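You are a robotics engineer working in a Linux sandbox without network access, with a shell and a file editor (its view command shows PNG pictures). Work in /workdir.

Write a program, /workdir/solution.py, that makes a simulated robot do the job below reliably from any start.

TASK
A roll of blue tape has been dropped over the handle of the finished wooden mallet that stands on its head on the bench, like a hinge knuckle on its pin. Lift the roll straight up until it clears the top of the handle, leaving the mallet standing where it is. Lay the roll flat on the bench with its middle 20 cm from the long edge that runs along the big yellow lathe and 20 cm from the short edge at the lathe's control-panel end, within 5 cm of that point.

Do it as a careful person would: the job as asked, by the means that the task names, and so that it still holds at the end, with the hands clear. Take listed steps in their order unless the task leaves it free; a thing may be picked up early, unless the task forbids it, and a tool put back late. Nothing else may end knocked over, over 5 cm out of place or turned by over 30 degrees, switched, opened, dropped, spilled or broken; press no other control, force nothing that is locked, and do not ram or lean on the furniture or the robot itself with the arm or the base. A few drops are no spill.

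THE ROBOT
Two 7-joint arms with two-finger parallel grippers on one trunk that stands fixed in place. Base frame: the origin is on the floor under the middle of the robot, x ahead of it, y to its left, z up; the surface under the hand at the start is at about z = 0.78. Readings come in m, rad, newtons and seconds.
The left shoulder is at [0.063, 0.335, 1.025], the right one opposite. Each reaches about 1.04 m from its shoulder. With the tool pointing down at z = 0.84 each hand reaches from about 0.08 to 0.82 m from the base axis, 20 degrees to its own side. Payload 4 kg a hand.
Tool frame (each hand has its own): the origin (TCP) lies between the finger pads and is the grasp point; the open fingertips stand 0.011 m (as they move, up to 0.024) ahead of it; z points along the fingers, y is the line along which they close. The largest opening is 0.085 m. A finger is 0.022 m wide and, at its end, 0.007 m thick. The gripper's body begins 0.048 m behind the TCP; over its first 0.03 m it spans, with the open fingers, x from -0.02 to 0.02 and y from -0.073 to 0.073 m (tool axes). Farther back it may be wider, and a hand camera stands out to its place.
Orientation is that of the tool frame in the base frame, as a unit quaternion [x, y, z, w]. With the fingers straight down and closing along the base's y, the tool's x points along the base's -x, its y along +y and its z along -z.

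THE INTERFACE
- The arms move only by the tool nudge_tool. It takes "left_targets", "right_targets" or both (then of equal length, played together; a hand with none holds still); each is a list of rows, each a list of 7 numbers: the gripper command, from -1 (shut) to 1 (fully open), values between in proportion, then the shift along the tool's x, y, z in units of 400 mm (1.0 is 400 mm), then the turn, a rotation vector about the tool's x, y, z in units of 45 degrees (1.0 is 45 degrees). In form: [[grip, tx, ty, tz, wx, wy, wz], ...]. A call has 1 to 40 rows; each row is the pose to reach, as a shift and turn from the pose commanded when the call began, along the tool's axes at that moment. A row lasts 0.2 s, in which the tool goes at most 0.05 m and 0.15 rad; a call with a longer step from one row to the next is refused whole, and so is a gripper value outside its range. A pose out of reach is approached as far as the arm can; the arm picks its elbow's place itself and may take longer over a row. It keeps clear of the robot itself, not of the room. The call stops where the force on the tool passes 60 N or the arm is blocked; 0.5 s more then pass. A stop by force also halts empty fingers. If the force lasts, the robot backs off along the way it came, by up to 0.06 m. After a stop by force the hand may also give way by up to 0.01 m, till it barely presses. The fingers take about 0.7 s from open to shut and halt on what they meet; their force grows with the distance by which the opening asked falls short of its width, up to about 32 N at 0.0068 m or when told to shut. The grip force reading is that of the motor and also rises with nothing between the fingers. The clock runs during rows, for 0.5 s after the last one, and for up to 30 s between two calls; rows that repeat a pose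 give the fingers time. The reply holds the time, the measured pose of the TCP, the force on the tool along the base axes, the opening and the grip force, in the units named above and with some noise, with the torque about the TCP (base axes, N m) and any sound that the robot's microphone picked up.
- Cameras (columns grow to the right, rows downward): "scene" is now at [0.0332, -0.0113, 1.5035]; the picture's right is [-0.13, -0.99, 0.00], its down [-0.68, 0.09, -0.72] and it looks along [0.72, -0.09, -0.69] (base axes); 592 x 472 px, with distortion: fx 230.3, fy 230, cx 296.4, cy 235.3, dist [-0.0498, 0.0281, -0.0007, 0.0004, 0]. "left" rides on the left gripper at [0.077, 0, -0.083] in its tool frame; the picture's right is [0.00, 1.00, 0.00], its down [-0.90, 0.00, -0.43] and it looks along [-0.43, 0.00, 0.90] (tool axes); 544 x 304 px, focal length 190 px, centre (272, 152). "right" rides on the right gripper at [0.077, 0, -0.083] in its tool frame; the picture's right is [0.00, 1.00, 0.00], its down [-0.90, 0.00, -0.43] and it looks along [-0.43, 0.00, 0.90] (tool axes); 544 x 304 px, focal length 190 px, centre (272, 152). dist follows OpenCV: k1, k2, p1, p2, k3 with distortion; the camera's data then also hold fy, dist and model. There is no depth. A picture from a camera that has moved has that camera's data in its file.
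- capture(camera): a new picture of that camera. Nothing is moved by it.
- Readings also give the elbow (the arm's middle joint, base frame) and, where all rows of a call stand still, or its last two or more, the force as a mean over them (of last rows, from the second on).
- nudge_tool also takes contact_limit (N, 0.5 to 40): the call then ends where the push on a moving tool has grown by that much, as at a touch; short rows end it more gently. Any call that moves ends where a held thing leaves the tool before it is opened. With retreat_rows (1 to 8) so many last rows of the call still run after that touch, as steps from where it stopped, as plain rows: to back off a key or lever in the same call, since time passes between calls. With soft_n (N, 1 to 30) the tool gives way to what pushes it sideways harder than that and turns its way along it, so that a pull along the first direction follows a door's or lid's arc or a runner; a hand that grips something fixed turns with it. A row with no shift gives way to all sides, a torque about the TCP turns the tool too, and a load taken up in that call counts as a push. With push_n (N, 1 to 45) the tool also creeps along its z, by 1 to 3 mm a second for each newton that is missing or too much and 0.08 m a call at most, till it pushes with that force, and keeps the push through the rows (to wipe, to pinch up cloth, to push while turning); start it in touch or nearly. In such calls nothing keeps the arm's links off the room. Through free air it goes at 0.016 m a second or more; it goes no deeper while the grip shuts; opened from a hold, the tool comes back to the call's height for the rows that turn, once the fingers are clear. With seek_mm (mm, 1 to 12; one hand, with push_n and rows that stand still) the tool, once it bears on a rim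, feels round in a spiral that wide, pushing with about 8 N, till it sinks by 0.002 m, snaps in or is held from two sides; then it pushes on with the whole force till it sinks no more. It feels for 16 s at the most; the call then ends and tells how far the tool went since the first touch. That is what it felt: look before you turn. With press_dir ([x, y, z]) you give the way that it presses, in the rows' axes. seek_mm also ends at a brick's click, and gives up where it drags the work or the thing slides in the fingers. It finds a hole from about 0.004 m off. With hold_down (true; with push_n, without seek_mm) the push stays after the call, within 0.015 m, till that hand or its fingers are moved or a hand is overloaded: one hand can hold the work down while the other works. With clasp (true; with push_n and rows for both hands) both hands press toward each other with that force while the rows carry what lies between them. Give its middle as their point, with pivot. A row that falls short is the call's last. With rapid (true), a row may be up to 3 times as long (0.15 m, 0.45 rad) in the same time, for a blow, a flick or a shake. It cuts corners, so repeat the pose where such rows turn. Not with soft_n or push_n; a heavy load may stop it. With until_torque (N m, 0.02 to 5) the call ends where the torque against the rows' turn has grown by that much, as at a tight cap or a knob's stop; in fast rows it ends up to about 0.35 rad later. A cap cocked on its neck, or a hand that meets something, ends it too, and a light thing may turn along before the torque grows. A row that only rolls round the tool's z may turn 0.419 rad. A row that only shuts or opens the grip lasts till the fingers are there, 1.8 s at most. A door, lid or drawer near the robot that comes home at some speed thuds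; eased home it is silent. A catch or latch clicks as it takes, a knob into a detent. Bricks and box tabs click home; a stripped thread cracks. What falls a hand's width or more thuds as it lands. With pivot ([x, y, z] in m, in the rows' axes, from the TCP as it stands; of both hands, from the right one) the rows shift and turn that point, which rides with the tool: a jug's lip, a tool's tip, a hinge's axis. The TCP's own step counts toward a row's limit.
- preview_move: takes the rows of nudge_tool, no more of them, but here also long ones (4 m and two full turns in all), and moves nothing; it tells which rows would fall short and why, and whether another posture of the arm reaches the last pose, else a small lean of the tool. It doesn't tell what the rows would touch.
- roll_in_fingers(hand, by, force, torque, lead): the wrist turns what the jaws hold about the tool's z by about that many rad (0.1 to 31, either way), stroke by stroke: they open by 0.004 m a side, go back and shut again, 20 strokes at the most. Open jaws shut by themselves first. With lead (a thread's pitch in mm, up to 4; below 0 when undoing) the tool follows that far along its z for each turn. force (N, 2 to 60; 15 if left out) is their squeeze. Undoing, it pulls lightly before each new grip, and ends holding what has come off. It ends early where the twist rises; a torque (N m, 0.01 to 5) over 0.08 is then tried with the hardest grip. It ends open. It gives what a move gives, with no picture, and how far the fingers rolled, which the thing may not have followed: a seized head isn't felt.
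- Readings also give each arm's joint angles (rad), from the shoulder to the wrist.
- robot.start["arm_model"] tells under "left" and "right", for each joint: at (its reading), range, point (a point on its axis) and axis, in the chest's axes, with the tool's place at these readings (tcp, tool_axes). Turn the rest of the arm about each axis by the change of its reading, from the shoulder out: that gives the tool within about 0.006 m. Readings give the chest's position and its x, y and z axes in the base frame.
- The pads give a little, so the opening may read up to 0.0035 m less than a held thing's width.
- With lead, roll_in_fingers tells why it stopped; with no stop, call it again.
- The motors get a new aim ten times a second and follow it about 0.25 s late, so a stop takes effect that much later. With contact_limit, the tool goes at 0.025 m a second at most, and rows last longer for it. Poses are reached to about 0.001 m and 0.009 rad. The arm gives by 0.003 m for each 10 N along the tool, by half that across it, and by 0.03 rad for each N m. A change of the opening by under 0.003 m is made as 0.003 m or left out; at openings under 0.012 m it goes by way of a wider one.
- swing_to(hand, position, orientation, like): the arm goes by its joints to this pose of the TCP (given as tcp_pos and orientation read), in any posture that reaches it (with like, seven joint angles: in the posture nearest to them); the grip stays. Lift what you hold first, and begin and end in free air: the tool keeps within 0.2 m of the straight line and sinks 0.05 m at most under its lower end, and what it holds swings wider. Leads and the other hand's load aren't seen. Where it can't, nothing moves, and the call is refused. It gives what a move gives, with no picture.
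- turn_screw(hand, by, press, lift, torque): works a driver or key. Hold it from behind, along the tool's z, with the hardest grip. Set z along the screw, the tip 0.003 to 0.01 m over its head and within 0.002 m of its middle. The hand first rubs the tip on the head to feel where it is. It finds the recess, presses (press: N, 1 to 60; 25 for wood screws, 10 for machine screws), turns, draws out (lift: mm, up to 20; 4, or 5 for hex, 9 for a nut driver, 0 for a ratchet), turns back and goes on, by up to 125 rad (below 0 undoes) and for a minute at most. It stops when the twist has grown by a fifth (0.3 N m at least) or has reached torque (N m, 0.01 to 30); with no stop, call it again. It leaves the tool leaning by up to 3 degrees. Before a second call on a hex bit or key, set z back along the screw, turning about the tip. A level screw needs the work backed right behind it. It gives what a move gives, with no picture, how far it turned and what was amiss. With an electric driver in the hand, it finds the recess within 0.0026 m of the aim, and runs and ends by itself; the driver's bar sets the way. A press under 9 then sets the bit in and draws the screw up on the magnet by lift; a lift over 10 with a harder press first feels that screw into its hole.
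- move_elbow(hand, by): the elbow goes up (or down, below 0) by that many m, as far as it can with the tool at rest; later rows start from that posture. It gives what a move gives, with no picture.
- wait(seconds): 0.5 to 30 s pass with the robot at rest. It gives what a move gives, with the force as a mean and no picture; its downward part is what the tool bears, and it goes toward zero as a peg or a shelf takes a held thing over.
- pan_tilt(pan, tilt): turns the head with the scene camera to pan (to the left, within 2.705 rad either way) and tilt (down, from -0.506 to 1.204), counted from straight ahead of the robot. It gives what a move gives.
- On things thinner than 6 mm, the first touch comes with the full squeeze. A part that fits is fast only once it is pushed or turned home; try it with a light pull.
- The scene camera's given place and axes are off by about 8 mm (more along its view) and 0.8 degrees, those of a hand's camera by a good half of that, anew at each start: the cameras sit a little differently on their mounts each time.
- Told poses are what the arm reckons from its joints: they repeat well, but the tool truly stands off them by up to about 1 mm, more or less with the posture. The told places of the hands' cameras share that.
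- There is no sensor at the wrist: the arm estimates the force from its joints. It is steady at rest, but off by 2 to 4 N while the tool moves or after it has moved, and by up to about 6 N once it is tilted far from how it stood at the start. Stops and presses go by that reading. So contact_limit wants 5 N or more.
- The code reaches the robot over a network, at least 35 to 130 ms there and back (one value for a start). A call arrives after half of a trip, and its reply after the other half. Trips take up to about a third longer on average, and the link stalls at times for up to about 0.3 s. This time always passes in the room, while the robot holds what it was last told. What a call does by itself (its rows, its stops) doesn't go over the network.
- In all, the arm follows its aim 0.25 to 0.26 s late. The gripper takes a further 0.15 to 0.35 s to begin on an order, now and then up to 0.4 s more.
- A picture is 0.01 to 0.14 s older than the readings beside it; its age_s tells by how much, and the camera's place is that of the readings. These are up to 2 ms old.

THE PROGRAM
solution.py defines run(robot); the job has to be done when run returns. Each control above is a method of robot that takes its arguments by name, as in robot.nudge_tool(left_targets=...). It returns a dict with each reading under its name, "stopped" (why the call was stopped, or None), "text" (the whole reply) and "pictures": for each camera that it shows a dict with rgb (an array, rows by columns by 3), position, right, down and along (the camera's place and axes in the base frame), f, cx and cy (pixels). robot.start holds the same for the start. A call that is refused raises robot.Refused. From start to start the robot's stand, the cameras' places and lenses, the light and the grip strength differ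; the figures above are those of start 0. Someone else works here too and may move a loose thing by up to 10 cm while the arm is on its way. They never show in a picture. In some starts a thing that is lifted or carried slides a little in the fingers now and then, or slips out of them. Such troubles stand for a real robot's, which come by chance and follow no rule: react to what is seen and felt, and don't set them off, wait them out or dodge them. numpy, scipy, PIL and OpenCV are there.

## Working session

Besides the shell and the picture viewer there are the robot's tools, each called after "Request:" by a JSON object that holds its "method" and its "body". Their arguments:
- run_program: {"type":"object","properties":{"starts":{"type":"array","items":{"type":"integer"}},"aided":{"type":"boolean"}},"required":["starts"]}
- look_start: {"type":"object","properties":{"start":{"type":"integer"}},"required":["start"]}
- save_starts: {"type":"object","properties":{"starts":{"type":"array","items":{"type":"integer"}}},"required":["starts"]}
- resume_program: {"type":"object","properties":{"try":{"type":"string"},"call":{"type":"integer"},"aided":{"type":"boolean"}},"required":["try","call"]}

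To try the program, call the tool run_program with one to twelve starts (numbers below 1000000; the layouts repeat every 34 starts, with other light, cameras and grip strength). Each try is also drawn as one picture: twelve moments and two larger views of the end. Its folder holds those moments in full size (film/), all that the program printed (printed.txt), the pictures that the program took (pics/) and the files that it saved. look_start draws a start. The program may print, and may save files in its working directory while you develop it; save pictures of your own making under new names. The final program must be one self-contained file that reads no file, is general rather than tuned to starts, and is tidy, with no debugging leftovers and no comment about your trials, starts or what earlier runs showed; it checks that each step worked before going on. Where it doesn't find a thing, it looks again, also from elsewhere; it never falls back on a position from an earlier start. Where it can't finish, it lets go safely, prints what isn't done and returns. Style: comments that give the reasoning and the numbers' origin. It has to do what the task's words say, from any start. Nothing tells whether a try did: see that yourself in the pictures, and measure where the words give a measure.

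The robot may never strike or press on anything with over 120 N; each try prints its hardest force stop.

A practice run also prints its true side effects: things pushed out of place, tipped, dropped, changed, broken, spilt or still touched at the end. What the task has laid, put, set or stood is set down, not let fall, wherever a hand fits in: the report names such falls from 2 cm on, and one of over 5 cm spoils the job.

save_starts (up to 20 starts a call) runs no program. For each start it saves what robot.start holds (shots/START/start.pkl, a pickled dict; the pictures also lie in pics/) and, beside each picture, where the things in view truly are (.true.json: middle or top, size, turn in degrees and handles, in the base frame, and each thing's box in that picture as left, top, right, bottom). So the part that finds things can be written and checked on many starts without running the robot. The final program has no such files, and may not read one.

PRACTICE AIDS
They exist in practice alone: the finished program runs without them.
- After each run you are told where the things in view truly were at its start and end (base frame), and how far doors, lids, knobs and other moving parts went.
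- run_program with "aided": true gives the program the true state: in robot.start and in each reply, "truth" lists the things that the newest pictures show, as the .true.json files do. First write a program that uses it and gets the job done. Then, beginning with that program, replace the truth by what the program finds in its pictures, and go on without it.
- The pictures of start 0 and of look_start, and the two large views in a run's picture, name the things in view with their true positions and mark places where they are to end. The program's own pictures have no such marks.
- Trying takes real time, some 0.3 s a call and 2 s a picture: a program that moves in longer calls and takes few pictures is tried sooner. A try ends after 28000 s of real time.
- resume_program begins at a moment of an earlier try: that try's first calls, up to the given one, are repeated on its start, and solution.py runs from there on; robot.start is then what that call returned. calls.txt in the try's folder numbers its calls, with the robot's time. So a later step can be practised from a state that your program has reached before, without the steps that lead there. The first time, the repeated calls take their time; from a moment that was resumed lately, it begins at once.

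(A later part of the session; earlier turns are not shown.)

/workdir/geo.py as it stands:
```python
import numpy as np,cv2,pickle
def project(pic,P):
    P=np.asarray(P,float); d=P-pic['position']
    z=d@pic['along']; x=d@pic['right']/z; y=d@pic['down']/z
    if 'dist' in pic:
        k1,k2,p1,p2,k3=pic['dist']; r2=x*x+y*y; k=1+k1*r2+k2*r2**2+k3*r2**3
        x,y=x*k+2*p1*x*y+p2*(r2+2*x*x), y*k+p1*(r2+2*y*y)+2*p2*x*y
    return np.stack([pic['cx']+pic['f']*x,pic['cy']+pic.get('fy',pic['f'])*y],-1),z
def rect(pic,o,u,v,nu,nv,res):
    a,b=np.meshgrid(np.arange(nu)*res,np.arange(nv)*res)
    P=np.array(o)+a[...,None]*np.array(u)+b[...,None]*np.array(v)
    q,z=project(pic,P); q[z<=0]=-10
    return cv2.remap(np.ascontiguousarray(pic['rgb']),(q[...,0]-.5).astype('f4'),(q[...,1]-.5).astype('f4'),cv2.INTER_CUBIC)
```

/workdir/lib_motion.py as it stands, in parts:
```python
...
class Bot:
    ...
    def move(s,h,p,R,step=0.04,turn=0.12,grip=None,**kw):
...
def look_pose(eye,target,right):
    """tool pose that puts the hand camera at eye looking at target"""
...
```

Request:
{"method": "run_program", "body": {"starts": [0], "aided": true}}

```text
start 0: the program ran to its end; ended at 26 s after 22 calls; force stops 0; side effects: none; picture: runs/005_start0/film.png
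truly, at the start (base frame, m): masking tape middle [0.53, -0.07, 0.91], turned -90.0 degrees; turning bench top [0.71, -0.445, 0.78], turned -90.0 degrees; finished carving mallet middle [0.53, -0.07, 0.92], turned -90.0 degrees
truly, at the end (base frame, m): masking tape middle [0.53, -0.07, 0.91], turned -90.0 degrees; turning bench top [0.71, -0.445, 0.78], turned -90.0 degrees; finished carving mallet middle [0.53, -0.07, 0.92], turned -90.0 degrees; centre punch middle [0.517, -0.328, 0.786], turned -86.0 degrees; left bench drawer middle [0.438, -0.178, 0.651], slid to 0.0 (shut 0.0, open 0.34); caliper leg middle [0.596, -0.312, 0.784], turned to 0.0 degrees (shut 0.0, open 45.0); outside calipers middle [0.645, -0.336, 0.781], turned -90.0 degrees
truly, parts that move: left bench drawer slides from 0 (shut) to 340 (open) mm: 0 at the start, 0 to 0 on the way, 0 at the end; caliper leg turns from 0 (shut) to 45 (open) degrees: 0 at the start, 0 to 0 on the way, 0 at the end
err [ 0.0001  0.0004 -0.0001] 0.005 None F [0.2, 0.7, -0.3] w 0.0853 pics []
time_s: 3.4
left_tcp_pos: [0.3454, 0.1482, 1.1851]
left_orientation: [0.0, 1.0, 0.001, -0.001]
left_wrist_force: [-0.1, 0.7, 0.3]
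left_wrist_torque: [-0.12, 0.02, -0.07]
left_width: 0.0853
left_finger_force: 0.1
left_joint angles: [0.508, 0.07, -0.061, 1.34, 0.005, 1.733, 2.573]
left_elbow: [0.0881, 0.3211, 1.445]
right_tcp_pos: [0.3601, -0.0996, 1.0199]
right_orientation: [0.708, 0.706, 0.0, -0.002]
right_wrist_force: [0.2, 0.7, -0.3]
right_wrist_torque: [-0.16, -0.16, -0.09]
right_width: 0.0853
right_finger_force: 0.0
right_joint angles: [0.73, 0.197, 0.101, 1.724, -0.026, 1.222, 0.948]
right_elbow: [0.1262, -0.2789, 1.437]
right joints allow a turn about the tool's z of: [4.189, -2.269]
chest position: [-0.0, 0.0002, 1.0249]
chest axes: [[1.0, 0.0, 0.0], [0.0, 1.0, 0.0], [0.0, 0.0, 1.0]]
head pan, tilt: [-0.126, 0.763]
move left [0.36   0.0497 1.1254] err [-0.0001 -0.0005 -0.    ] 0.005 None F [-2.4, 2.5, -0.5] w 0.0853 pics []
time_s: 7.9
left_tcp_pos: [0.3599, 0.0492, 1.1254]
left_orientation: [0.612, 0.61, -0.355, 0.356]
left_wrist_force: [-2.4, 2.5, -0.5]
left_wrist_torque: [-0.28, -0.53, 0.13]
left_width: 0.0853
left_finger_force: 0.1
left_joint angles: [2.47, -1.382, 0.775, 2.066, 1.028, 1.077, 3.061]
left_elbow: [0.3871, 0.5811, 1.1079]
right_tcp_pos: [0.36, -0.1, 1.0202]
right_orientation: [0.707, 0.707, 0.001, -0.002]
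right_wrist_force: [-0.6, 0.4, -0.4]
right_wrist_torque: [-0.05, -0.27, 0.11]
right_width: 0.0853
right_finger_force: 0.0
right_joint angles: [0.73, 0.195, 0.099, 1.726, -0.026, 1.22, 0.949]
right_elbow: [0.1251, -0.2789, 1.4371]
left joints allow a turn about the tool's z of: [0.175, -6.283]
chest position: [-0.0, 0.0001, 1.0249]
chest axes: [[1.0, 0.0, 0.0], [0.0, 1.0, 0.0], [0.0, 0.0, 1.0]]
head pan, tilt: [-0.126, 0.763]
move right [ 0.36 -0.1   1.02] err [0.     0.     0.0003] 0.004 None F [1.0, 1.7, -1.0] w 0.0853 pics []
move right [ 0.36 -0.1   1.02] err [ 0.0003  0.0002 -0.0002] 0.007 None F [-0.5, 0.2, -1.9] w 0.0296 pics []
move right [ 0.36 -0.1   1.02] err [ 0.0003  0.0001 -0.0001] 0.005 None F [-0.9, 0.7, -1.8] w 0.0189 pics []
move right [ 0.36 -0.1   1.02] err [-0.0001  0.0001 -0.0004] 0.007 None F [-0.1, 0.6, -1.7] w 0.0 pics []
move right [ 0.36 -0.1   1.02] err [-0.0005 -0.0004  0.    ] 0.007 None F [1.0, 0.3, -0.1] w 0.03 pics []
move right [ 0.36 -0.1   1.02] err [ 0.0001 -0.0002  0.0002] 0.007 None F [-0.7, 0.4, -0.8] w 0.03 pics []
```

```bash
cd /workdir; python -c "
from geo import *
from scipy.spatial.transform import Rotation as Rot
ims=[]
for n,ax in [('g1',1),('g-0.3',1),('edge',0)]:
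    d=pickle.load(open(f'runs/005_start0/{n}.pkl','rb')); p=d['pic']; t=np.array(d['read']['right_tcp_pos']); R=Rot.from_quat(d['read']['right_orientation']).as_matrix()
    off=R[:,0]*0.0135*np.sign(R[:,0]@(p['position']-t)) if ax==1 else 0
    im=rect(p,t+off-R[:,ax]*0.09-R[:,2]*0.22,R[:,ax],R[:,2],720,1040,0.00025)[:,:,::-1].copy()
    im=(255*(im/255.)**0.6).astype('u1')
    for z in np.arange(-0.22,0.04,0.02):
        q=int(round((z+0.22)*4000)); cv2.line(im,(0,q),(720,q),(0,160,0),1); cv2.putText(im,'%.2f'%z,(4,q-4),0,0.5,(0,0,255))
    for y in np.arange(-0.08,0.09,0.02):
        c=int(round((y+0.09)*4000)); cv2.line(im,(c,0),(c,1040),(0,160,0),1); cv2.putText(im,'%.2f'%y,(c,1030),0,0.5,(0,0,255))
    ims.append(im)
cv2.imwrite('pics/z0.png',np.hstack(ims))
ims=[cv2.resize(pickle.load(open(f'runs/005_start0/{n}.pkl','rb'))['pic']['rgb'][:,:,::-1],None,fx=2,fy=2,interpolation=cv2.INTER_CUBIC) for n in ['own1','own-0.3','own-0.55','own-1']]
cv2.imwrite('pics/z1.png',np.vstack([np.hstack(ims[:2]),np.hstack(ims[2:])]))
"
```

```text
(no output)
```

View /workdir/pics/z0.png

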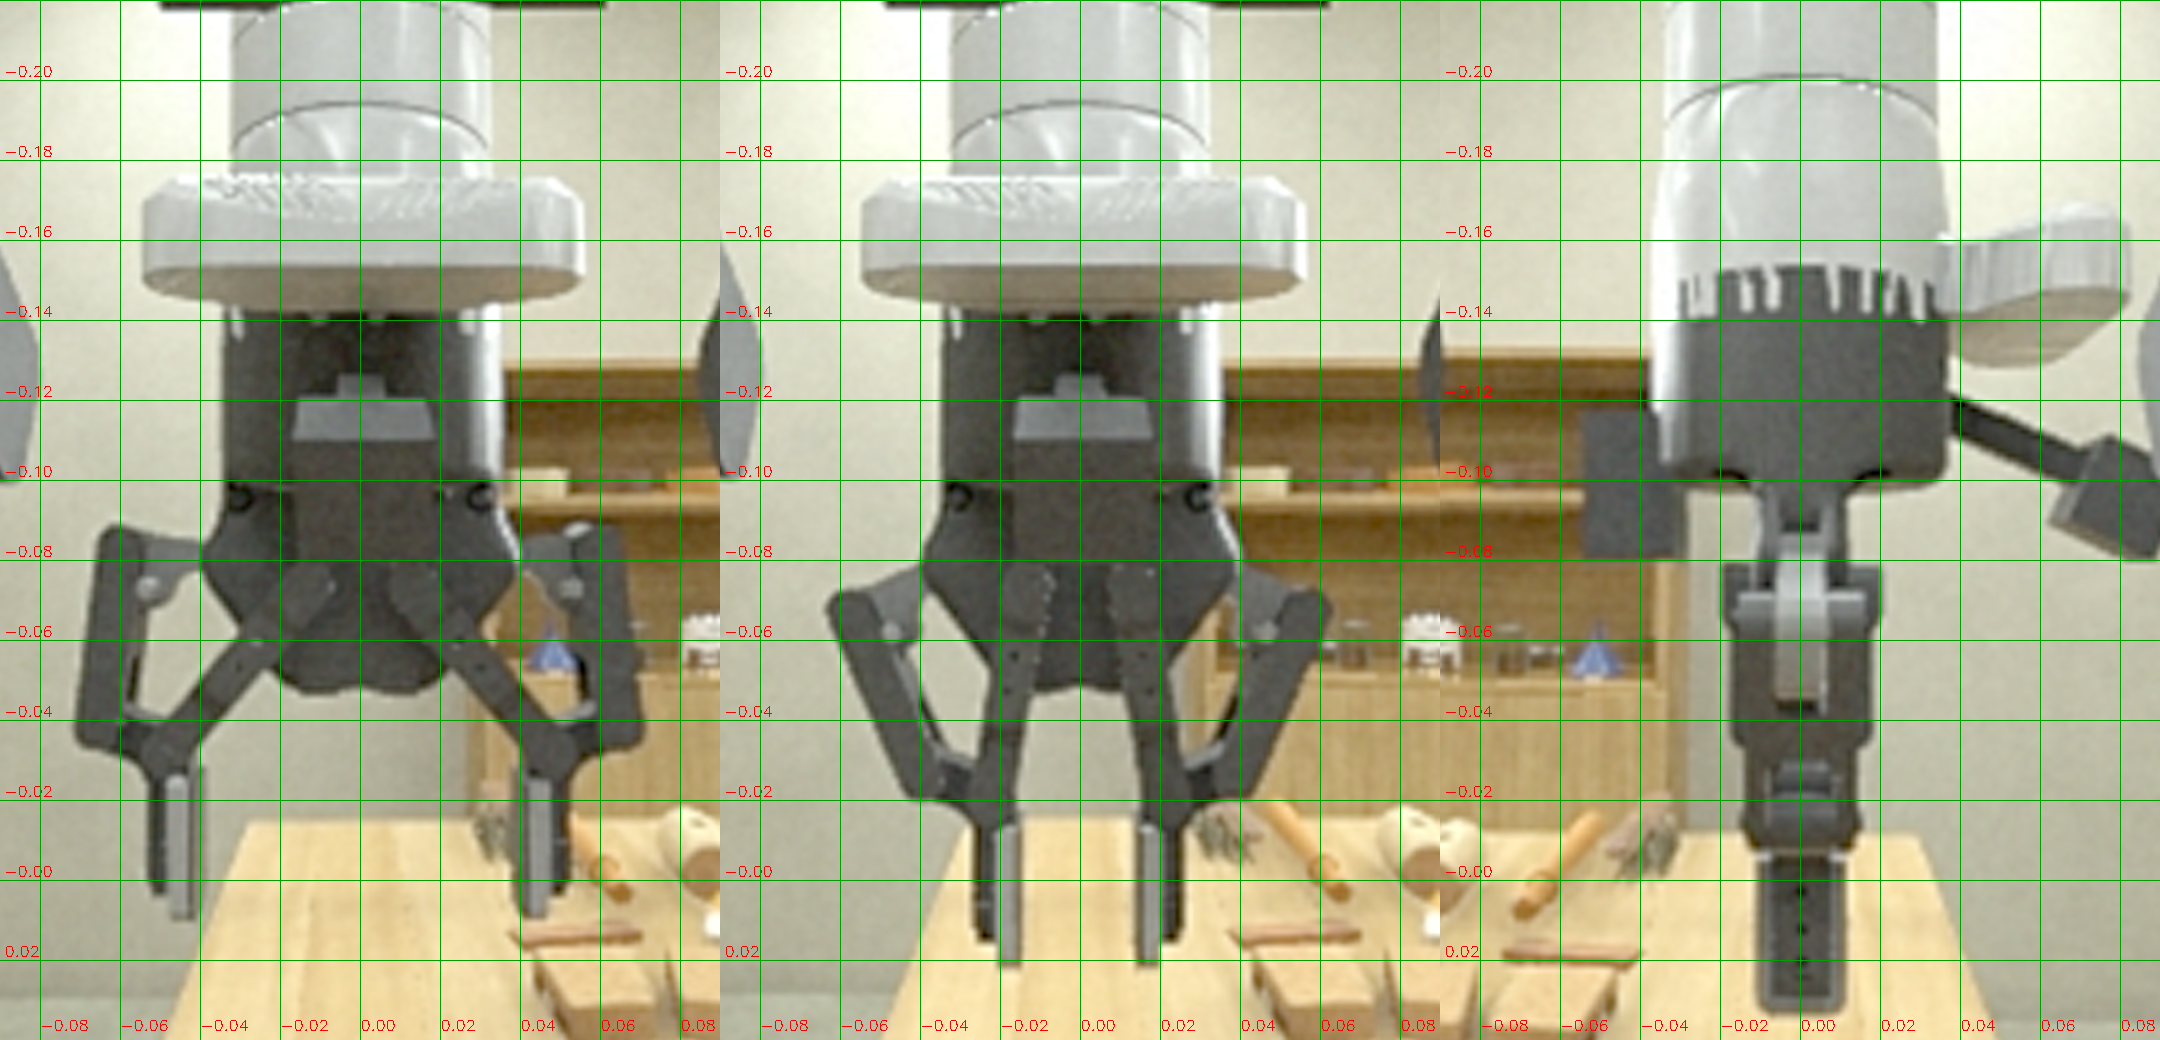

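View /workdir/pics/z1.png

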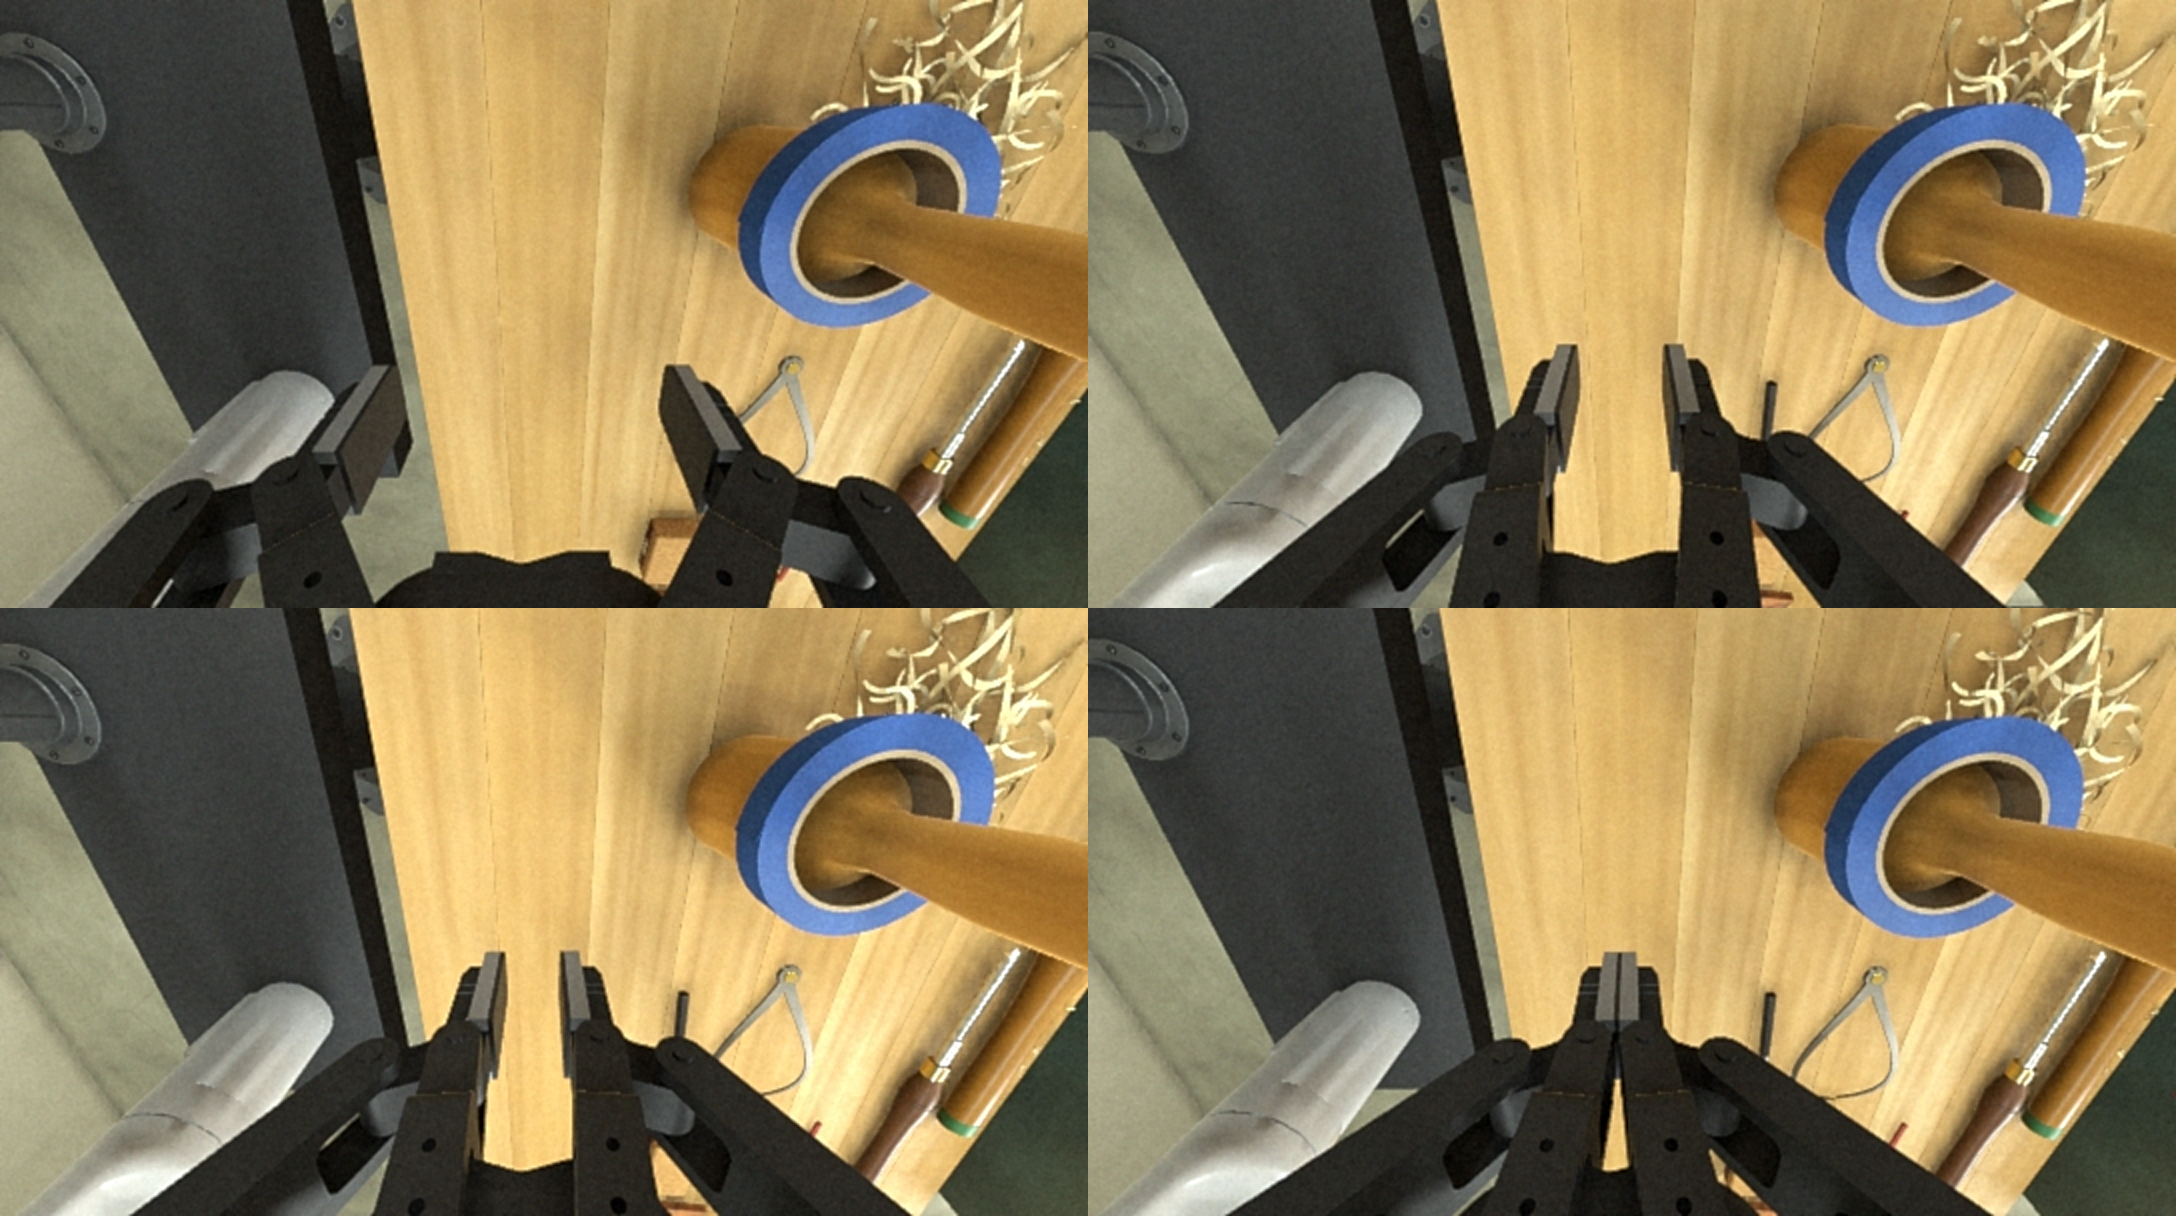

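```bash
cd /workdir; cat > clear.py <<'E'
import numpy as np
from scipy.spatial.transform import Rotation as Rot
def prism(poly,hx,n=0.002):
    pts=[]
    poly=np.array(poly,float)
    for a,b in zip(poly,np.roll(poly,-1,0)):
        m=int(np.linalg.norm(b-a)/n)+2
        for t in np.linspace(0,1,m):
            y,z=a+(b-a)*t
            for x in np.linspace(-hx,hx,7): pts.append((x,y,z))
    return np.array(pts)
def gripper(w):
    h=w/2; dz=np.sqrt(0.0575**2-(h+0.0075-0.0132)**2)-0.044
    tip=0.011+dz
    ang=np.arctan2(0.037,0.044)-np.arcsin((h-0.0057)/0.0575)
    dy_,dz_=0.0306+0.0315*np.cos(ang)+0.00376*np.sin(ang),0.0549+0.0315*np.sin(ang)-0.00376*np.cos(ang)-0.1384
    parts={}
    parts['pad']=prism([(h,tip),(h+0.008,tip),(h+0.008,tip-0.0375),(h,tip-0.0375)],0.011)
    parts['fol']=prism([(h+0.007,tip-0.006),(h+0.013,tip-0.006),(h+0.031,tip-0.046),(h+0.031,tip-0.055),(h+0.003,tip-0.05)],0.008)
    parts['cou']=prism([(h+0.031,tip-0.046),(dy_+0.006,dz_),(dy_,dz_-0.006),(h+0.02,tip-0.05)],0.0135)
    parts['spr']=prism([(h+0.002,tip-0.039),(h+0.013,tip-0.039),(0.019,-0.082),(0.007,-0.082)],0.0195)
    out={}
    for k,v in parts.items():
        out[k+'+']=v; out[k+'-']=v*[1,-1,1]
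    out['base']=prism([(-0.02,-0.048),(0.02,-0.048),(0.041,-0.08),(-0.041,-0.08)],0.02)
    a=np.linspace(0,6.283,24); out['body']=np.array([(0.04*np.cos(t),0.04*np.sin(t),z) for t in a for z in np.arange(-0.3,-0.085,0.005)])
    out['cam']=prism([(-0.016,-0.078),(0.016,-0.078),(0.016,-0.112),(-0.016,-0.112)],0.018)+[0.08,0,0]
    out['vis']=prism([(-0.046,-0.135),(0.046,-0.135),(0.046,-0.165),(-0.046,-0.165)],0.02)+[0.055,0,0]
    return out,tip
ZS=[0.78,0.898,0.899,0.905,0.91,0.92,0.93,1.02,1.04,1.061]; RS=[0.047,0.044,0.035,0.024,0.021,0.0185,0.017,0.017,0.02,0.02]
zz=np.arange(0.78,1.0611,0.001); prof=np.vstack([np.c_[np.interp(zz,ZS,RS),zz],np.c_[np.linspace(0,.02,10),np.full(10,1.061)],np.c_[np.linspace(0.03,.044,10),np.full(10,.898)]])
from scipy.spatial import cKDTree
T=cKDTree(prof)
def dm(P):
    r=np.hypot(P[:,0],P[:,1]); d=T.query(np.c_[r,P[:,2]])[0]
    ins=(r<np.interp(P[:,2],ZS,RS))&(P[:,2]<1.061)
    return np.where(ins,-d,d)
def dr(P):
    r=np.hypot(P[:,0],P[:,1]); a=np.abs(r-0.047)-0.009; b=np.abs(P[:,2]-0.9105)-0.0125
    return np.where((a<0)&(b<0),np.maximum(a,b),np.hypot(np.maximum(a,0),np.maximum(b,0)))
def pose(th,ph,D,tc,rc,tip):
    # ring axis at origin, grip on +Y side, tool travels along +X. tool x up (camera on top)
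    z=np.array([np.sin(th),0,-np.cos(th)]); x=np.array([np.cos(th),0,np.sin(th)]); y=np.cross(z,x)
    R=np.column_stack([x,y,z])
    R=Rot.from_rotvec([-ph,0,0]).as_matrix()@R
    corner=np.array([tc,rc,0.923-D])
    return corner-R@np.array([-0.011,0,tip]),R
if __name__=='__main__':
  for ph in (0,10,20):
   for th in (0,30,40,45,50,55,60,65):
    for D in (0.012,0.016):
     for w in (0.030,):
        G,tip=gripper(w)
        best=None
        t=np.radians(th)
        mid=(min(D*np.tan(t),1)-min(D/np.tan(t+1e-6),0.022/np.cos(t)))/2
        for tc in (mid,):
          for rc in np.arange(0.043,0.05,0.0005):
            p,R=pose(t,np.radians(ph),D,tc,rc,tip)
            m={k:dm(v@R.T+p).min() for k,v in G.items()}; r={k:dr(v@R.T+p).min() for k,v in G.items()}
            s=min(min(m.values()),min(r.values())*1.0)
            if best is None or s>best[0]: best=(s,tc,rc,m,r)
        s,tc,rc,m,r=best
        km=min(m,key=m.get);kr=min(r,key=r.get)
        print(ph,th,D,w,'tc %.4f rc %.4f mallet %s %.4f ring %s %.4f'%(tc,rc,km,m[km],kr,r[kr]),' '.join('%s %.0f'%(k,v*1e3) for k,v in m.items() if v<0.015))
E
python clear.py
```

```text
0 0 0.012 0.03 tc -0.0110 rc 0.0455 mallet fol+ -0.0167 ring pad- 0.0045 pad+ 2 fol+ -17 cou+ -17 spr+ 1 base -13 body -14
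0 0 0.016 0.03 tc -0.0110 rc 0.0455 mallet fol+ -0.0167 ring pad- 0.0045 pad+ -0 fol+ -17 cou+ -17 spr+ 1 base -13 body -14
0 30 0.012 0.03 tc -0.0069 rc 0.0500 mallet cou+ -0.0074 ring pad+ 0.0004 pad+ 6 fol+ -5 cou+ -7 spr+ 5 base 14 cam 14
0 30 0.016 0.03 tc -0.0081 rc 0.0500 mallet cou+ -0.0064 ring pad+ -0.0006 pad+ 4 fol+ -4 cou+ -6 spr+ 5 base 15 cam 14
0 40 0.012 0.03 tc -0.0021 rc 0.0500 mallet fol+ -0.0039 ring pad+ 0.0009 pad+ 6 fol+ -4 cou+ -3 spr+ 5 cam 14
0 40 0.016 0.03 tc -0.0028 rc 0.0500 mallet fol+ -0.0035 ring pad+ -0.0003 pad+ 3 fol+ -3 cou+ -3 spr+ 5 cam 14
0 45 0.012 0.03 tc 0.0000 rc 0.0500 mallet fol+ -0.0034 ring pad+ 0.0010 pad+ 6 fol+ -3 cou+ -1 spr+ 6 cam 14
0 45 0.016 0.03 tc 0.0000 rc 0.0500 mallet fol+ -0.0034 ring pad+ -0.0003 pad+ 3 fol+ -3 cou+ -1 spr+ 6 cam 14
0 50 0.012 0.03 tc 0.0021 rc 0.0500 mallet fol+ -0.0030 ring pad+ 0.0010 pad+ 6 fol+ -3 cou+ 1 spr+ 6 cam 14
0 50 0.016 0.03 tc 0.0028 rc 0.0500 mallet fol+ -0.0033 ring pad+ -0.0002 pad+ 3 fol+ -3 cou+ 0 spr+ 6 cam 14
0 55 0.012 0.03 tc 0.0044 rc 0.0500 mallet fol+ -0.0027 ring pad+ 0.0007 pad+ 6 fol+ -3 cou+ 3 spr+ 7
0 55 0.016 0.03 tc 0.0058 rc 0.0500 mallet fol+ -0.0034 ring pad+ -0.0006 pad+ 3 fol+ -3 cou+ 1 spr+ 7
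0 60 0.012 0.03 tc 0.0069 rc 0.0500 mallet fol+ -0.0027 ring spr+ 0.0001 pad+ 6 fol+ -3 cou+ 4 spr+ 8
0 60 0.016 0.03 tc 0.0092 rc 0.0500 mallet fol+ -0.0037 ring spr+ -0.0039 pad+ 4 fol+ -4 cou+ 2 spr+ 7
0 65 0.012 0.03 tc 0.0101 rc 0.0500 mallet fol+ -0.0029 ring spr+ -0.0032 pad+ 7 fol+ -3 cou+ 5 spr+ 8
0 65 0.016 0.03 tc 0.0134 rc 0.0490 mallet fol+ -0.0053 ring spr+ -0.0056 pad+ 4 fol+ -5 cou+ 1 spr+ 6
10 0 0.012 0.03 tc -0.0110 rc 0.0500 mallet cou+ -0.0152 ring pad+ -0.0002 pad+ 7 fol+ -4 cou+ -15 spr+ 12 base 10 body 12
10 0 0.016 0.03 tc -0.0110 rc 0.0500 mallet cou+ -0.0152 ring pad+ -0.0009 pad+ 6 fol+ -4 cou+ -15 spr+ 12 base 11 body 13
10 30 0.012 0.03 tc -0.0069 rc 0.0500 mallet cou+ -0.0008 ring pad+ -0.0006 pad+ 8 fol+ 1 cou+ -1 spr+ 14
10 30 0.016 0.03 tc -0.0081 rc 0.0490 mallet cou+ -0.0009 ring pad+ -0.0013 pad+ 6 fol+ 1 cou+ -1 spr+ 13
10 40 0.012 0.03 tc -0.0021 rc 0.0490 mallet cou+ 0.0010 ring pad+ 0.0009 pad+ 6 fol+ 1 cou+ 1 spr+ 13
10 40 0.016 0.03 tc -0.0028 rc 0.0475 mallet fol+ 0.0002 ring pad+ 0.0001 pad+ 4 fol+ 0 cou+ 1 spr+ 12
10 45 0.012 0.03 tc 0.0000 rc 0.0485 mallet fol+ 0.0011 ring pad+ 0.0013 pad+ 6 fol+ 1 cou+ 2 spr+ 13
10 45 0.016 0.03 tc 0.0000 rc 0.0475 mallet fol+ 0.0002 ring pad+ 0.0004 pad+ 4 fol+ 0 cou+ 2 spr+ 12
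10 50 0.012 0.03 tc 0.0021 rc 0.0485 mallet fol+ 0.0013 ring pad+ 0.0013 pad+ 6 fol+ 1 cou+ 4 spr+ 13
10 50 0.016 0.03 tc 0.0028 rc 0.0480 mallet fol+ 0.0006 ring pad+ 0.0003 pad+ 4 fol+ 1 cou+ 3 spr+ 13
10 55 0.012 0.03 tc 0.0044 rc 0.0485 mallet fol+ 0.0014 ring pad+ 0.0011 pad+ 6 fol+ 1 cou+ 5 spr+ 14
10 55 0.016 0.03 tc 0.0058 rc 0.0480 mallet fol+ 0.0004 ring pad+ -0.0001 pad+ 5 fol+ 0 cou+ 4 spr+ 13
10 60 0.012 0.03 tc 0.0069 rc 0.0480 mallet fol+ 0.0009 ring pad+ 0.0010 pad+ 6 fol+ 1 cou+ 6 spr+ 14
10 60 0.016 0.03 tc 0.0092 rc 0.0475 mallet fol+ -0.0008 ring spr+ -0.0011 pad+ 5 fol+ -1 cou+ 4 spr+ 12
10 65 0.012 0.03 tc 0.0101 rc 0.0480 mallet fol+ 0.0003 ring spr+ -0.0004 pad+ 7 fol+ 0 cou+ 6 spr+ 14
10 65 0.016 0.03 tc 0.0134 rc 0.0460 mallet fol+ -0.0033 ring spr+ -0.0035 pad+ 5 fol+ -3 cou+ 3 spr+ 11
20 0 0.012 0.03 tc -0.0110 rc 0.0475 mallet cou+ 0.0008 ring pad+ 0.0006 pad+ 7 fol+ 3 cou+ 1
20 0 0.016 0.03 tc -0.0110 rc 0.0465 mallet cou+ 0.0002 ring pad+ 0.0003 pad+ 5 fol+ 2 cou+ 0
20 30 0.012 0.03 tc -0.0069 rc 0.0445 mallet fol+ 0.0039 ring pad+ 0.0029 pad+ 5 fol+ 4 cou+ 4
20 30 0.016 0.03 tc -0.0081 rc 0.0430 mallet fol+ 0.0025 ring pad- 0.0017 pad+ 3 pad- 14 fol+ 2 cou+ 3
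20 40 0.012 0.03 tc -0.0021 rc 0.0450 mallet fol+ 0.0037 ring pad+ 0.0031 pad+ 5 fol+ 4 cou+ 6
20 40 0.016 0.03 tc -0.0028 rc 0.0435 mallet fol+ 0.0018 ring pad- 0.0017 pad+ 2 pad- 14 fol+ 2 cou+ 5
20 45 0.012 0.03 tc 0.0000 rc 0.0450 mallet fol+ 0.0034 ring pad- 0.0031 pad+ 4 fol+ 3 cou+ 7
20 45 0.016 0.03 tc 0.0000 rc 0.0440 mallet fol+ 0.0019 ring pad+ 0.0018 pad+ 3 pad- 15 fol+ 2 cou+ 6
20 50 0.012 0.03 tc 0.0021 rc 0.0450 mallet fol+ 0.0032 ring pad- 0.0031 pad+ 5 fol+ 3 cou+ 8
20 50 0.016 0.03 tc 0.0028 rc 0.0445 mallet fol+ 0.0020 ring pad+ 0.0016 pad+ 3 fol+ 2 cou+ 7
20 55 0.012 0.03 tc 0.0044 rc 0.0450 mallet fol+ 0.0027 ring pad+ 0.0029 pad+ 5 fol+ 3 cou+ 9
20 55 0.016 0.03 tc 0.0058 rc 0.0440 mallet fol+ 0.0009 ring pad+ 0.0012 pad+ 3 pad- 15 fol+ 1 cou+ 7
20 60 0.012 0.03 tc 0.0069 rc 0.0455 mallet fol+ 0.0024 ring pad+ 0.0024 pad+ 6 fol+ 2 cou+ 10
20 60 0.016 0.03 tc 0.0092 rc 0.0450 mallet fol+ 0.0011 ring pad+ 0.0008 pad+ 5 fol+ 1 cou+ 8
20 65 0.012 0.03 tc 0.0101 rc 0.0455 mallet fol+ 0.0014 ring pad+ 0.0018 pad+ 7 fol+ 1 cou+ 10
20 65 0.016 0.03 tc 0.0134 rc 0.0435 mallet fol+ -0.0016 ring spr+ -0.0018 pad+ 5 fol+ -2 cou+ 6 spr+ 14
```

```bash
cd /workdir; cat > clear2.py <<'E'
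from clear import *
from scipy.optimize import minimize
import sys
for ph in (15,25,35,45,55):
  for th in (0,20,30,40):
    for D in (0.010,0.014):
        w=0.032 if ph<30 else 0.040
        G,tip=gripper(w); G={k:v[::2] for k,v in G.items() if k not in('body','vis','base')}
        t=np.radians(th); tc=(D*np.tan(t)-min(D/np.tan(t+1e-6),0.022/np.cos(t)))/2
        # D: how far the inner pad's deepest corner passes the ring's inner top edge, along the pad
        best=None
        for g in np.arange(0.0,0.008,0.0005):
            p,R=pose(t,np.radians(ph),D,tc,0.0,tip)
            yr=np.array([0,np.cos(np.radians(ph)),-np.sin(np.radians(ph))]); dn=np.array([0,-np.sin(np.radians(ph)),-np.cos(np.radians(ph))])
            corner=np.array([tc,0.036,0.923])+D*dn+yr*(w/2-g)
            p=corner-R@np.array([-0.011,0,tip])
            m={k:dm(v@R.T+p).min() for k,v in G.items()}; r={k:dr(v@R.T+p).min() for k,v in G.items()}
            s=min(min(m.values()),min(r.values()))
            if best is None or s>best[0]: best=(s,g,m,r,corner+yr*w/2)
        s,g,m,r,c=best
        km=min(m,key=m.get);kr=min(r,key=r.get)
        print(ph,th,D,w,'gap %.4f mallet %s %.4f ring %s %.4f'%(g,km,m[km],kr,r[kr]),'outer tip',c.round(4))
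E
python clear2.py
```

```text
15 0 0.01 0.032 gap 0.0000 mallet cou+ -0.0072 ring pad+ 0.0004 outer tip [-0.011   0.0643  0.9051]
15 0 0.014 0.032 gap 0.0000 mallet cou+ -0.0082 ring pad+ 0.0004 outer tip [-0.011   0.0633  0.9012]
15 20 0.01 0.032 gap 0.0000 mallet cou+ -0.0006 ring pad+ -0.0002 outer tip [-0.0099  0.0643  0.9051]
15 20 0.014 0.032 gap 0.0000 mallet cou+ -0.0016 ring pad+ -0.0003 outer tip [-0.0092  0.0633  0.9012]
15 30 0.01 0.032 gap 0.0005 mallet cou+ 0.0011 ring pad+ 0.0011 outer tip [-0.0058  0.0638  0.9052]
15 30 0.014 0.032 gap 0.0015 mallet cou+ 0.0005 ring pad+ 0.0008 outer tip [-0.0081  0.0618  0.9016]
15 40 0.01 0.032 gap 0.0015 mallet fol+ 0.0022 ring pad+ 0.0020 outer tip [-0.0018  0.0629  0.9054]
15 40 0.014 0.032 gap 0.0020 mallet fol+ 0.0011 ring pad+ 0.0012 outer tip [-0.0025  0.0614  0.9017]
25 0 0.01 0.032 gap 0.0025 mallet fol+ 0.0027 ring pad- 0.0025 outer tip [-0.011   0.0585  0.9015]
25 0 0.014 0.032 gap 0.0010 mallet fol+ 0.0017 ring pad+ 0.0013 outer tip [-0.011   0.0582  0.8972]
25 20 0.01 0.032 gap 0.0030 mallet fol+ 0.0040 ring pad+ 0.0025 outer tip [-0.0099  0.0581  0.9017]
25 20 0.014 0.032 gap 0.0025 mallet fol+ 0.0021 ring pad- 0.0016 outer tip [-0.0092  0.0568  0.8978]
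25 30 0.01 0.032 gap 0.0025 mallet fol+ 0.0039 ring pad+ 0.0024 outer tip [-0.0058  0.0585  0.9015]
25 30 0.014 0.032 gap 0.0020 mallet pad+ 0.0026 ring pad+ 0.0015 outer tip [-0.0081  0.0573  0.8976]
25 40 0.01 0.032 gap 0.0025 mallet fol+ 0.0032 ring pad- 0.0025 outer tip [-0.0018  0.0585  0.9015]
25 40 0.014 0.032 gap 0.0020 mallet pad+ 0.0013 ring pad+ 0.0013 outer tip [-0.0025  0.0573  0.8976]
35 0 0.01 0.04 gap 0.0030 mallet pad+ 0.0029 ring pad+ 0.0032 outer tip [-0.011   0.0606  0.8936]
35 0 0.014 0.04 gap 0.0010 mallet pad+ 0.0013 ring pad+ 0.0013 outer tip [-0.011   0.0599  0.8892]
35 20 0.01 0.04 gap 0.0045 mallet pad+ 0.0037 ring pad+ 0.0040 outer tip [-0.0099  0.0593  0.8944]
35 20 0.014 0.04 gap 0.0025 mallet pad+ 0.0020 ring pad+ 0.0020 outer tip [-0.0092  0.0587  0.89  ]
35 30 0.01 0.04 gap 0.0035 mallet pad+ 0.0033 ring pad+ 0.0033 outer tip [-0.0058  0.0602  0.8939]
35 30 0.014 0.04 gap 0.0025 mallet pad+ 0.0018 ring pad+ 0.0020 outer tip [-0.0081  0.0587  0.89  ]
35 40 0.01 0.04 gap 0.0030 mallet pad+ 0.0030 ring pad+ 0.0033 outer tip [-0.0018  0.0606  0.8936]
35 40 0.014 0.04 gap 0.0015 mallet pad+ 0.0011 ring pad+ 0.0009 outer tip [-0.0025  0.0595  0.8894]
45 0 0.01 0.04 gap 0.0030 mallet pad+ 0.0032 ring pad+ 0.0032 outer tip [-0.011   0.0551  0.8898]
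45 0 0.014 0.04 gap 0.0010 mallet pad+ 0.0011 ring pad+ 0.0013 outer tip [-0.011   0.0537  0.8855]
45 20 0.01 0.04 gap 0.0045 mallet pad+ 0.0042 ring pad- 0.0038 outer tip [-0.0099  0.054   0.8908]
45 20 0.014 0.04 gap 0.0025 mallet pad+ 0.0021 ring pad+ 0.0020 outer tip [-0.0092  0.0526  0.8866]
45 30 0.01 0.04 gap 0.0035 mallet pad+ 0.0037 ring pad+ 0.0034 outer tip [-0.0058  0.0547  0.8901]
45 30 0.014 0.04 gap 0.0025 mallet pad+ 0.0019 ring pad+ 0.0020 outer tip [-0.0081  0.0526  0.8866]
45 40 0.01 0.04 gap 0.0030 mallet pad+ 0.0033 ring pad+ 0.0033 outer tip [-0.0018  0.0551  0.8898]
45 40 0.014 0.04 gap 0.0015 mallet pad+ 0.0011 ring pad+ 0.0010 outer tip [-0.0025  0.0533  0.8859]
55 0 0.01 0.04 gap 0.0035 mallet pad+ 0.0037 ring pad+ 0.0037 outer tip [-0.011   0.0487  0.8874]
55 0 0.014 0.04 gap 0.0010 mallet pad+ 0.0012 ring pad+ 0.0013 outer tip [-0.011   0.0469  0.883 ]
55 20 0.01 0.04 gap 0.0040 mallet pad- 0.0052 ring pad+ 0.0037 outer tip [-0.0099  0.0485  0.8878]
55 20 0.014 0.04 gap 0.0030 mallet pad+ 0.0023 ring pad+ 0.0026 outer tip [-0.0092  0.0458  0.8847]
55 30 0.01 0.04 gap 0.0040 mallet pad+ 0.0043 ring pad+ 0.0040 outer tip [-0.0058  0.0485  0.8878]
55 30 0.014 0.04 gap 0.0025 mallet pad+ 0.0022 ring pad+ 0.0020 outer tip [-0.0081  0.046   0.8843]
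55 40 0.01 0.04 gap 0.0035 mallet pad+ 0.0037 ring pad+ 0.0037 outer tip [-0.0018  0.0487  0.8874]
55 40 0.014 0.04 gap 0.0015 mallet pad+ 0.0012 ring pad+ 0.0011 outer tip [-0.0025  0.0466  0.8834]
```

```bash
cd /workdir; cat > exp_common.py <<'E'
def tipz(w): return 0.011+np.sqrt(0.0575**2-(w/2-0.0057)**2)-0.044
def wall_pose(c,beta,th,ph,D,gap,w,hand=1):
    """c: centre of the ring's top face; beta: azimuth of the gripped side"""
    r=np.array([np.cos(beta),np.sin(beta),0]); up=np.array([0,0,1.]); t=np.cross(r,up)*hand
    out=r*np.cos(ph)-up*np.sin(ph); dn=-r*np.sin(ph)-up*np.cos(ph)
    z=dn*np.cos(th)+t*np.sin(th); x=t*np.cos(th)-dn*np.sin(th)
    R=np.column_stack([x,np.cross(z,x),z])
    tc=(D*np.tan(th)-min(D/np.tan(th+1e-6),0.022/np.cos(th)))/2
    corner=c+t*tc+r*0.036+D*dn+out*(w/2-gap)
    return corner-R@np.array([-0.011,0,tipz(w)]),R,dn,out
def gcmd(w): return w/0.0853*2-1
def tr(b,tag):
    r=b.r.capture(camera='right'); 
    pickle.dump(dict(pic=r['pictures']['right']),open(tag+'_r.pkl','wb'))
    T={x['name'][:7]:x for x in r['truth']}
    r=b.r.capture(camera='left'); 
    pickle.dump(dict(pic=r['pictures']['left'],read={k:v for k,v in b.last.items() if k!='pictures'},truth=r['truth']),open(tag+'_l.pkl','wb'))
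    T.update({x['name'][:7]:x for x in r['truth']})
    print('##',tag,[(k,T[k]['centre'],T[k]['tilt'],T[k]['yaw'],T[k]['foot_top_z']) for k in('masking','finishe') if k in T],b.last['left_width'],b.last['left_finger_force'],b.last['left_wrist_force'])
    return T
E
cat > exp1.py <<'E'
def run(robot):
    b=Bot(robot)
    T={x['name'][:7]:x for x in robot.start['truth']}
    c=np.array(T['masking']['centre']); c[2]=0.923
    beta=np.radians(160); w=0.034
    p,R,dn,out=wall_pose(c,beta,np.radians(30),np.radians(22),0.011,0.0025,w,hand=-1)
    print(p,R)
    q,Q=look_pose(c+[-0.04,-0.22,0.09],c+[-0.03,0,0.0],[-1,0,0])
    b.move('right',q,Q)
    b.move('left',p-dn*0.12+[0,0,0.06],R,grip=gcmd(w)); print(b.last['text'])
    b.move('left',p-dn*0.03,R,step=0.02)
    tr(b,'a')
    b.move('left',p-dn*0.008,R,step=0.004); tr(b,'b')
    b.move('left',p,R,step=0.002); tr(b,'c')
    b.move('left',p,R,grip=gcmd(0.026)); tr(b,'d')
    b.move('left',p,R,grip=-1); tr(b,'e')
    b.move('left',p+[0,0,0.02],R,step=0.004); tr(b,'f')
    b.last=robot.wait(seconds=3); tr(b,'g')
E
cat lib_motion.py exp_common.py exp1.py > solution.py
cat > show.py <<'E'
import cv2,numpy as np,pickle,sys
run=sys.argv[1]; tags=sys.argv[2:]
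rows=[]
for t in tags:
    a=pickle.load(open(f'{run}/{t}_r.pkl','rb'))['pic']['rgb'][:,:,::-1]; b=pickle.load(open(f'{run}/{t}_l.pkl','rb'))['pic']['rgb'][:,:,::-1]
    a=a[::-1,::-1][62:242,172:372]; b=b[60:270,140:404]
    rows.append(np.vstack([cv2.resize(a,(520,468),interpolation=cv2.INTER_CUBIC),cv2.resize(b,(520,414),interpolation=cv2.INTER_CUBIC)]))
cv2.imwrite('pics/z0.png',np.hstack(rows))
E
```

```text
(no output)
```

Request:
{"method": "run_program", "body": {"starts": [0], "aided": true}}

```text
start 0: the program ran to its end; ended at 24 s after 23 calls; force stops 0; side effects: masking tape is still touched; picture: runs/006_start0/film.png
truly, at the start (base frame, m): masking tape middle [0.53, -0.07, 0.91], turned -90.0 degrees; turning bench top [0.71, -0.445, 0.78], turned -90.0 degrees; finished carving mallet middle [0.53, -0.07, 0.92], turned -90.0 degrees
truly, at the end (base frame, m): masking tape middle [0.531, -0.068, 0.939], turned -91.0 degrees; turning bench top [0.71, -0.445, 0.78], turned -90.0 degrees; finished carving mallet middle [0.532, -0.071, 0.92], turned -90.0 degrees; centre punch middle [0.517, -0.328, 0.786], turned -86.0 degrees; caliper leg middle [0.596, -0.312, 0.784], turned to 0.0 degrees (shut 0.0, open 45.0); outside calipers middle [0.645, -0.336, 0.781], turned -90.0 degrees; left bench drawer middle [0.438, -0.178, 0.651], slid to 0.0 (shut 0.0, open 0.34); coarse sanding block middle [0.53, -0.54, 0.795], turned -94.0 degrees
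truly, parts that move: caliper leg turns from 0 (shut) to 45 (open) degrees: 0 at the start, 0 to 0 on the way, 0 at the end; left bench drawer slides from 0 (shut) to 340 (open) mm: 0 at the start, 0 to 0 on the way, 0 at the end
: [0.0, 1.6, 2.3]
left_wrist_torque: [0.02, 0.03, -0.19]
left_width: 0.0336
left_finger_force: 0.1
left_joint angles: [0.469, 0.194, -0.012, 1.656, -0.595, 0.937, 1.812]
left_elbow: [0.1351, 0.2981, 1.4379]
right_tcp_pos: [0.4786, -0.1791, 1.0242]
right_orientation: [-0.601, 0.726, 0.226, 0.245]
right_wrist_force: [-2.3, -0.5, -2.7]
right_wrist_torque: [0.23, -0.53, -0.32]
right_width: 0.0853
right_finger_force: 0.0
right_joint angles: [2.73, -1.698, 0.4, 1.819, 1.353, 2.051, 3.061]
right_elbow: [0.445, -0.492, 0.974]
left joints allow a turn about the tool's z of: [1.222, -5.061]
chest position: [-0.0, 0.0001, 1.0249]
chest axes: [[1.0, 0.0, 0.0], [0.0, 1.0, 0.0], [0.0, 0.0, 1.0]]
head pan, tilt: [-0.126, 0.763]
move left [ 0.4707 -0.0394  0.9591] err [0.001  0.0006 0.0005] 0.004 None F [-1.9, 1.4, 0.6] w 0.0336 pics []
## a [('masking', [0.53, -0.07, 0.91], 0, -90.0, [0.898, 0.923]), ('finishe', [0.53, -0.07, 0.92], 0, -90.0, [0.78, 1.061])] 0.0336 0.1 [-1.9, 1.4, 0.6]
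move left [ 0.4784 -0.0422  0.9387] err [-0.0002 -0.0006  0.0002] 0.004 None F [-1.0, 1.5, 1.2] w 0.0336 pics []
## b [('masking', [0.53, -0.07, 0.91], 0, -90.0, [0.898, 0.923]), ('finishe', [0.53, -0.07, 0.92], 0, -90.0, [0.78, 1.061])] 0.0336 0.1 [-1.0, 1.5, 1.2]
move left [ 0.4813 -0.0432  0.9312] err [-0.0004  0.0002 -0.0001] 0.004 None F [-0.8, 2.6, -0.1] w 0.0336 pics []
## c [('masking', [0.53, -0.07, 0.91], 0, -90.0, [0.898, 0.923]), ('finishe', [0.53, -0.07, 0.92], 0, -90.0, [0.78, 1.061])] 0.0336 0.1 [-0.8, 2.6, -0.1]
move left [ 0.4813 -0.0432  0.9312] err [ 0.0009 -0.0004  0.0003] 0.008 None F [-1.0, 3.2, -1.0] w 0.0256 pics []
## d [('masking', [0.53, -0.07, 0.91], 1, -90.0, [0.897, 0.924]), ('finishe', [0.53, -0.07, 0.92], 0, -90.0, [0.78, 1.061])] 0.0256 0.1 [-1.0, 3.2, -1.0]
move left [ 0.4813 -0.0432  0.9312] err [-0.0025  0.0001  0.0005] 0.008 None F [-3.3, 5.9, -0.2] w 0.0189 pics []
## e [('masking', [0.527, -0.069, 0.919], 16, -91.0, [0.887, 0.952]), ('finishe', [0.532, -0.071, 0.921], 0, -90.0, [0.78, 1.061])] 0.0189 32.6 [-3.3, 5.9, -0.2]
move left [ 0.4813 -0.0432  0.9512] err [ 0.0014  0.0004 -0.0012] 0.005 None F [-2.4, 3.5, -2.3] w 0.0189 pics []
## f [('masking', [0.531, -0.068, 0.939], 17, -91.0, [0.905, 0.972]), ('finishe', [0.532, -0.071, 0.92], 0, -90.0, [0.78, 1.061])] 0.0189 32.0 [-2.4, 3.5, -2.3]
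## g [('masking', [0.531, -0.068, 0.939], 17, -91.0, [0.905, 0.972]), ('finishe', [0.532, -0.071, 0.92], 0, -90.0, [0.78, 1.061])] 0.0189 31.9 [-2.2, 3.4, -2.2]
```

```bash
cd /workdir; python show.py runs/006_start0 c d e f
```

```text
(no output)
```

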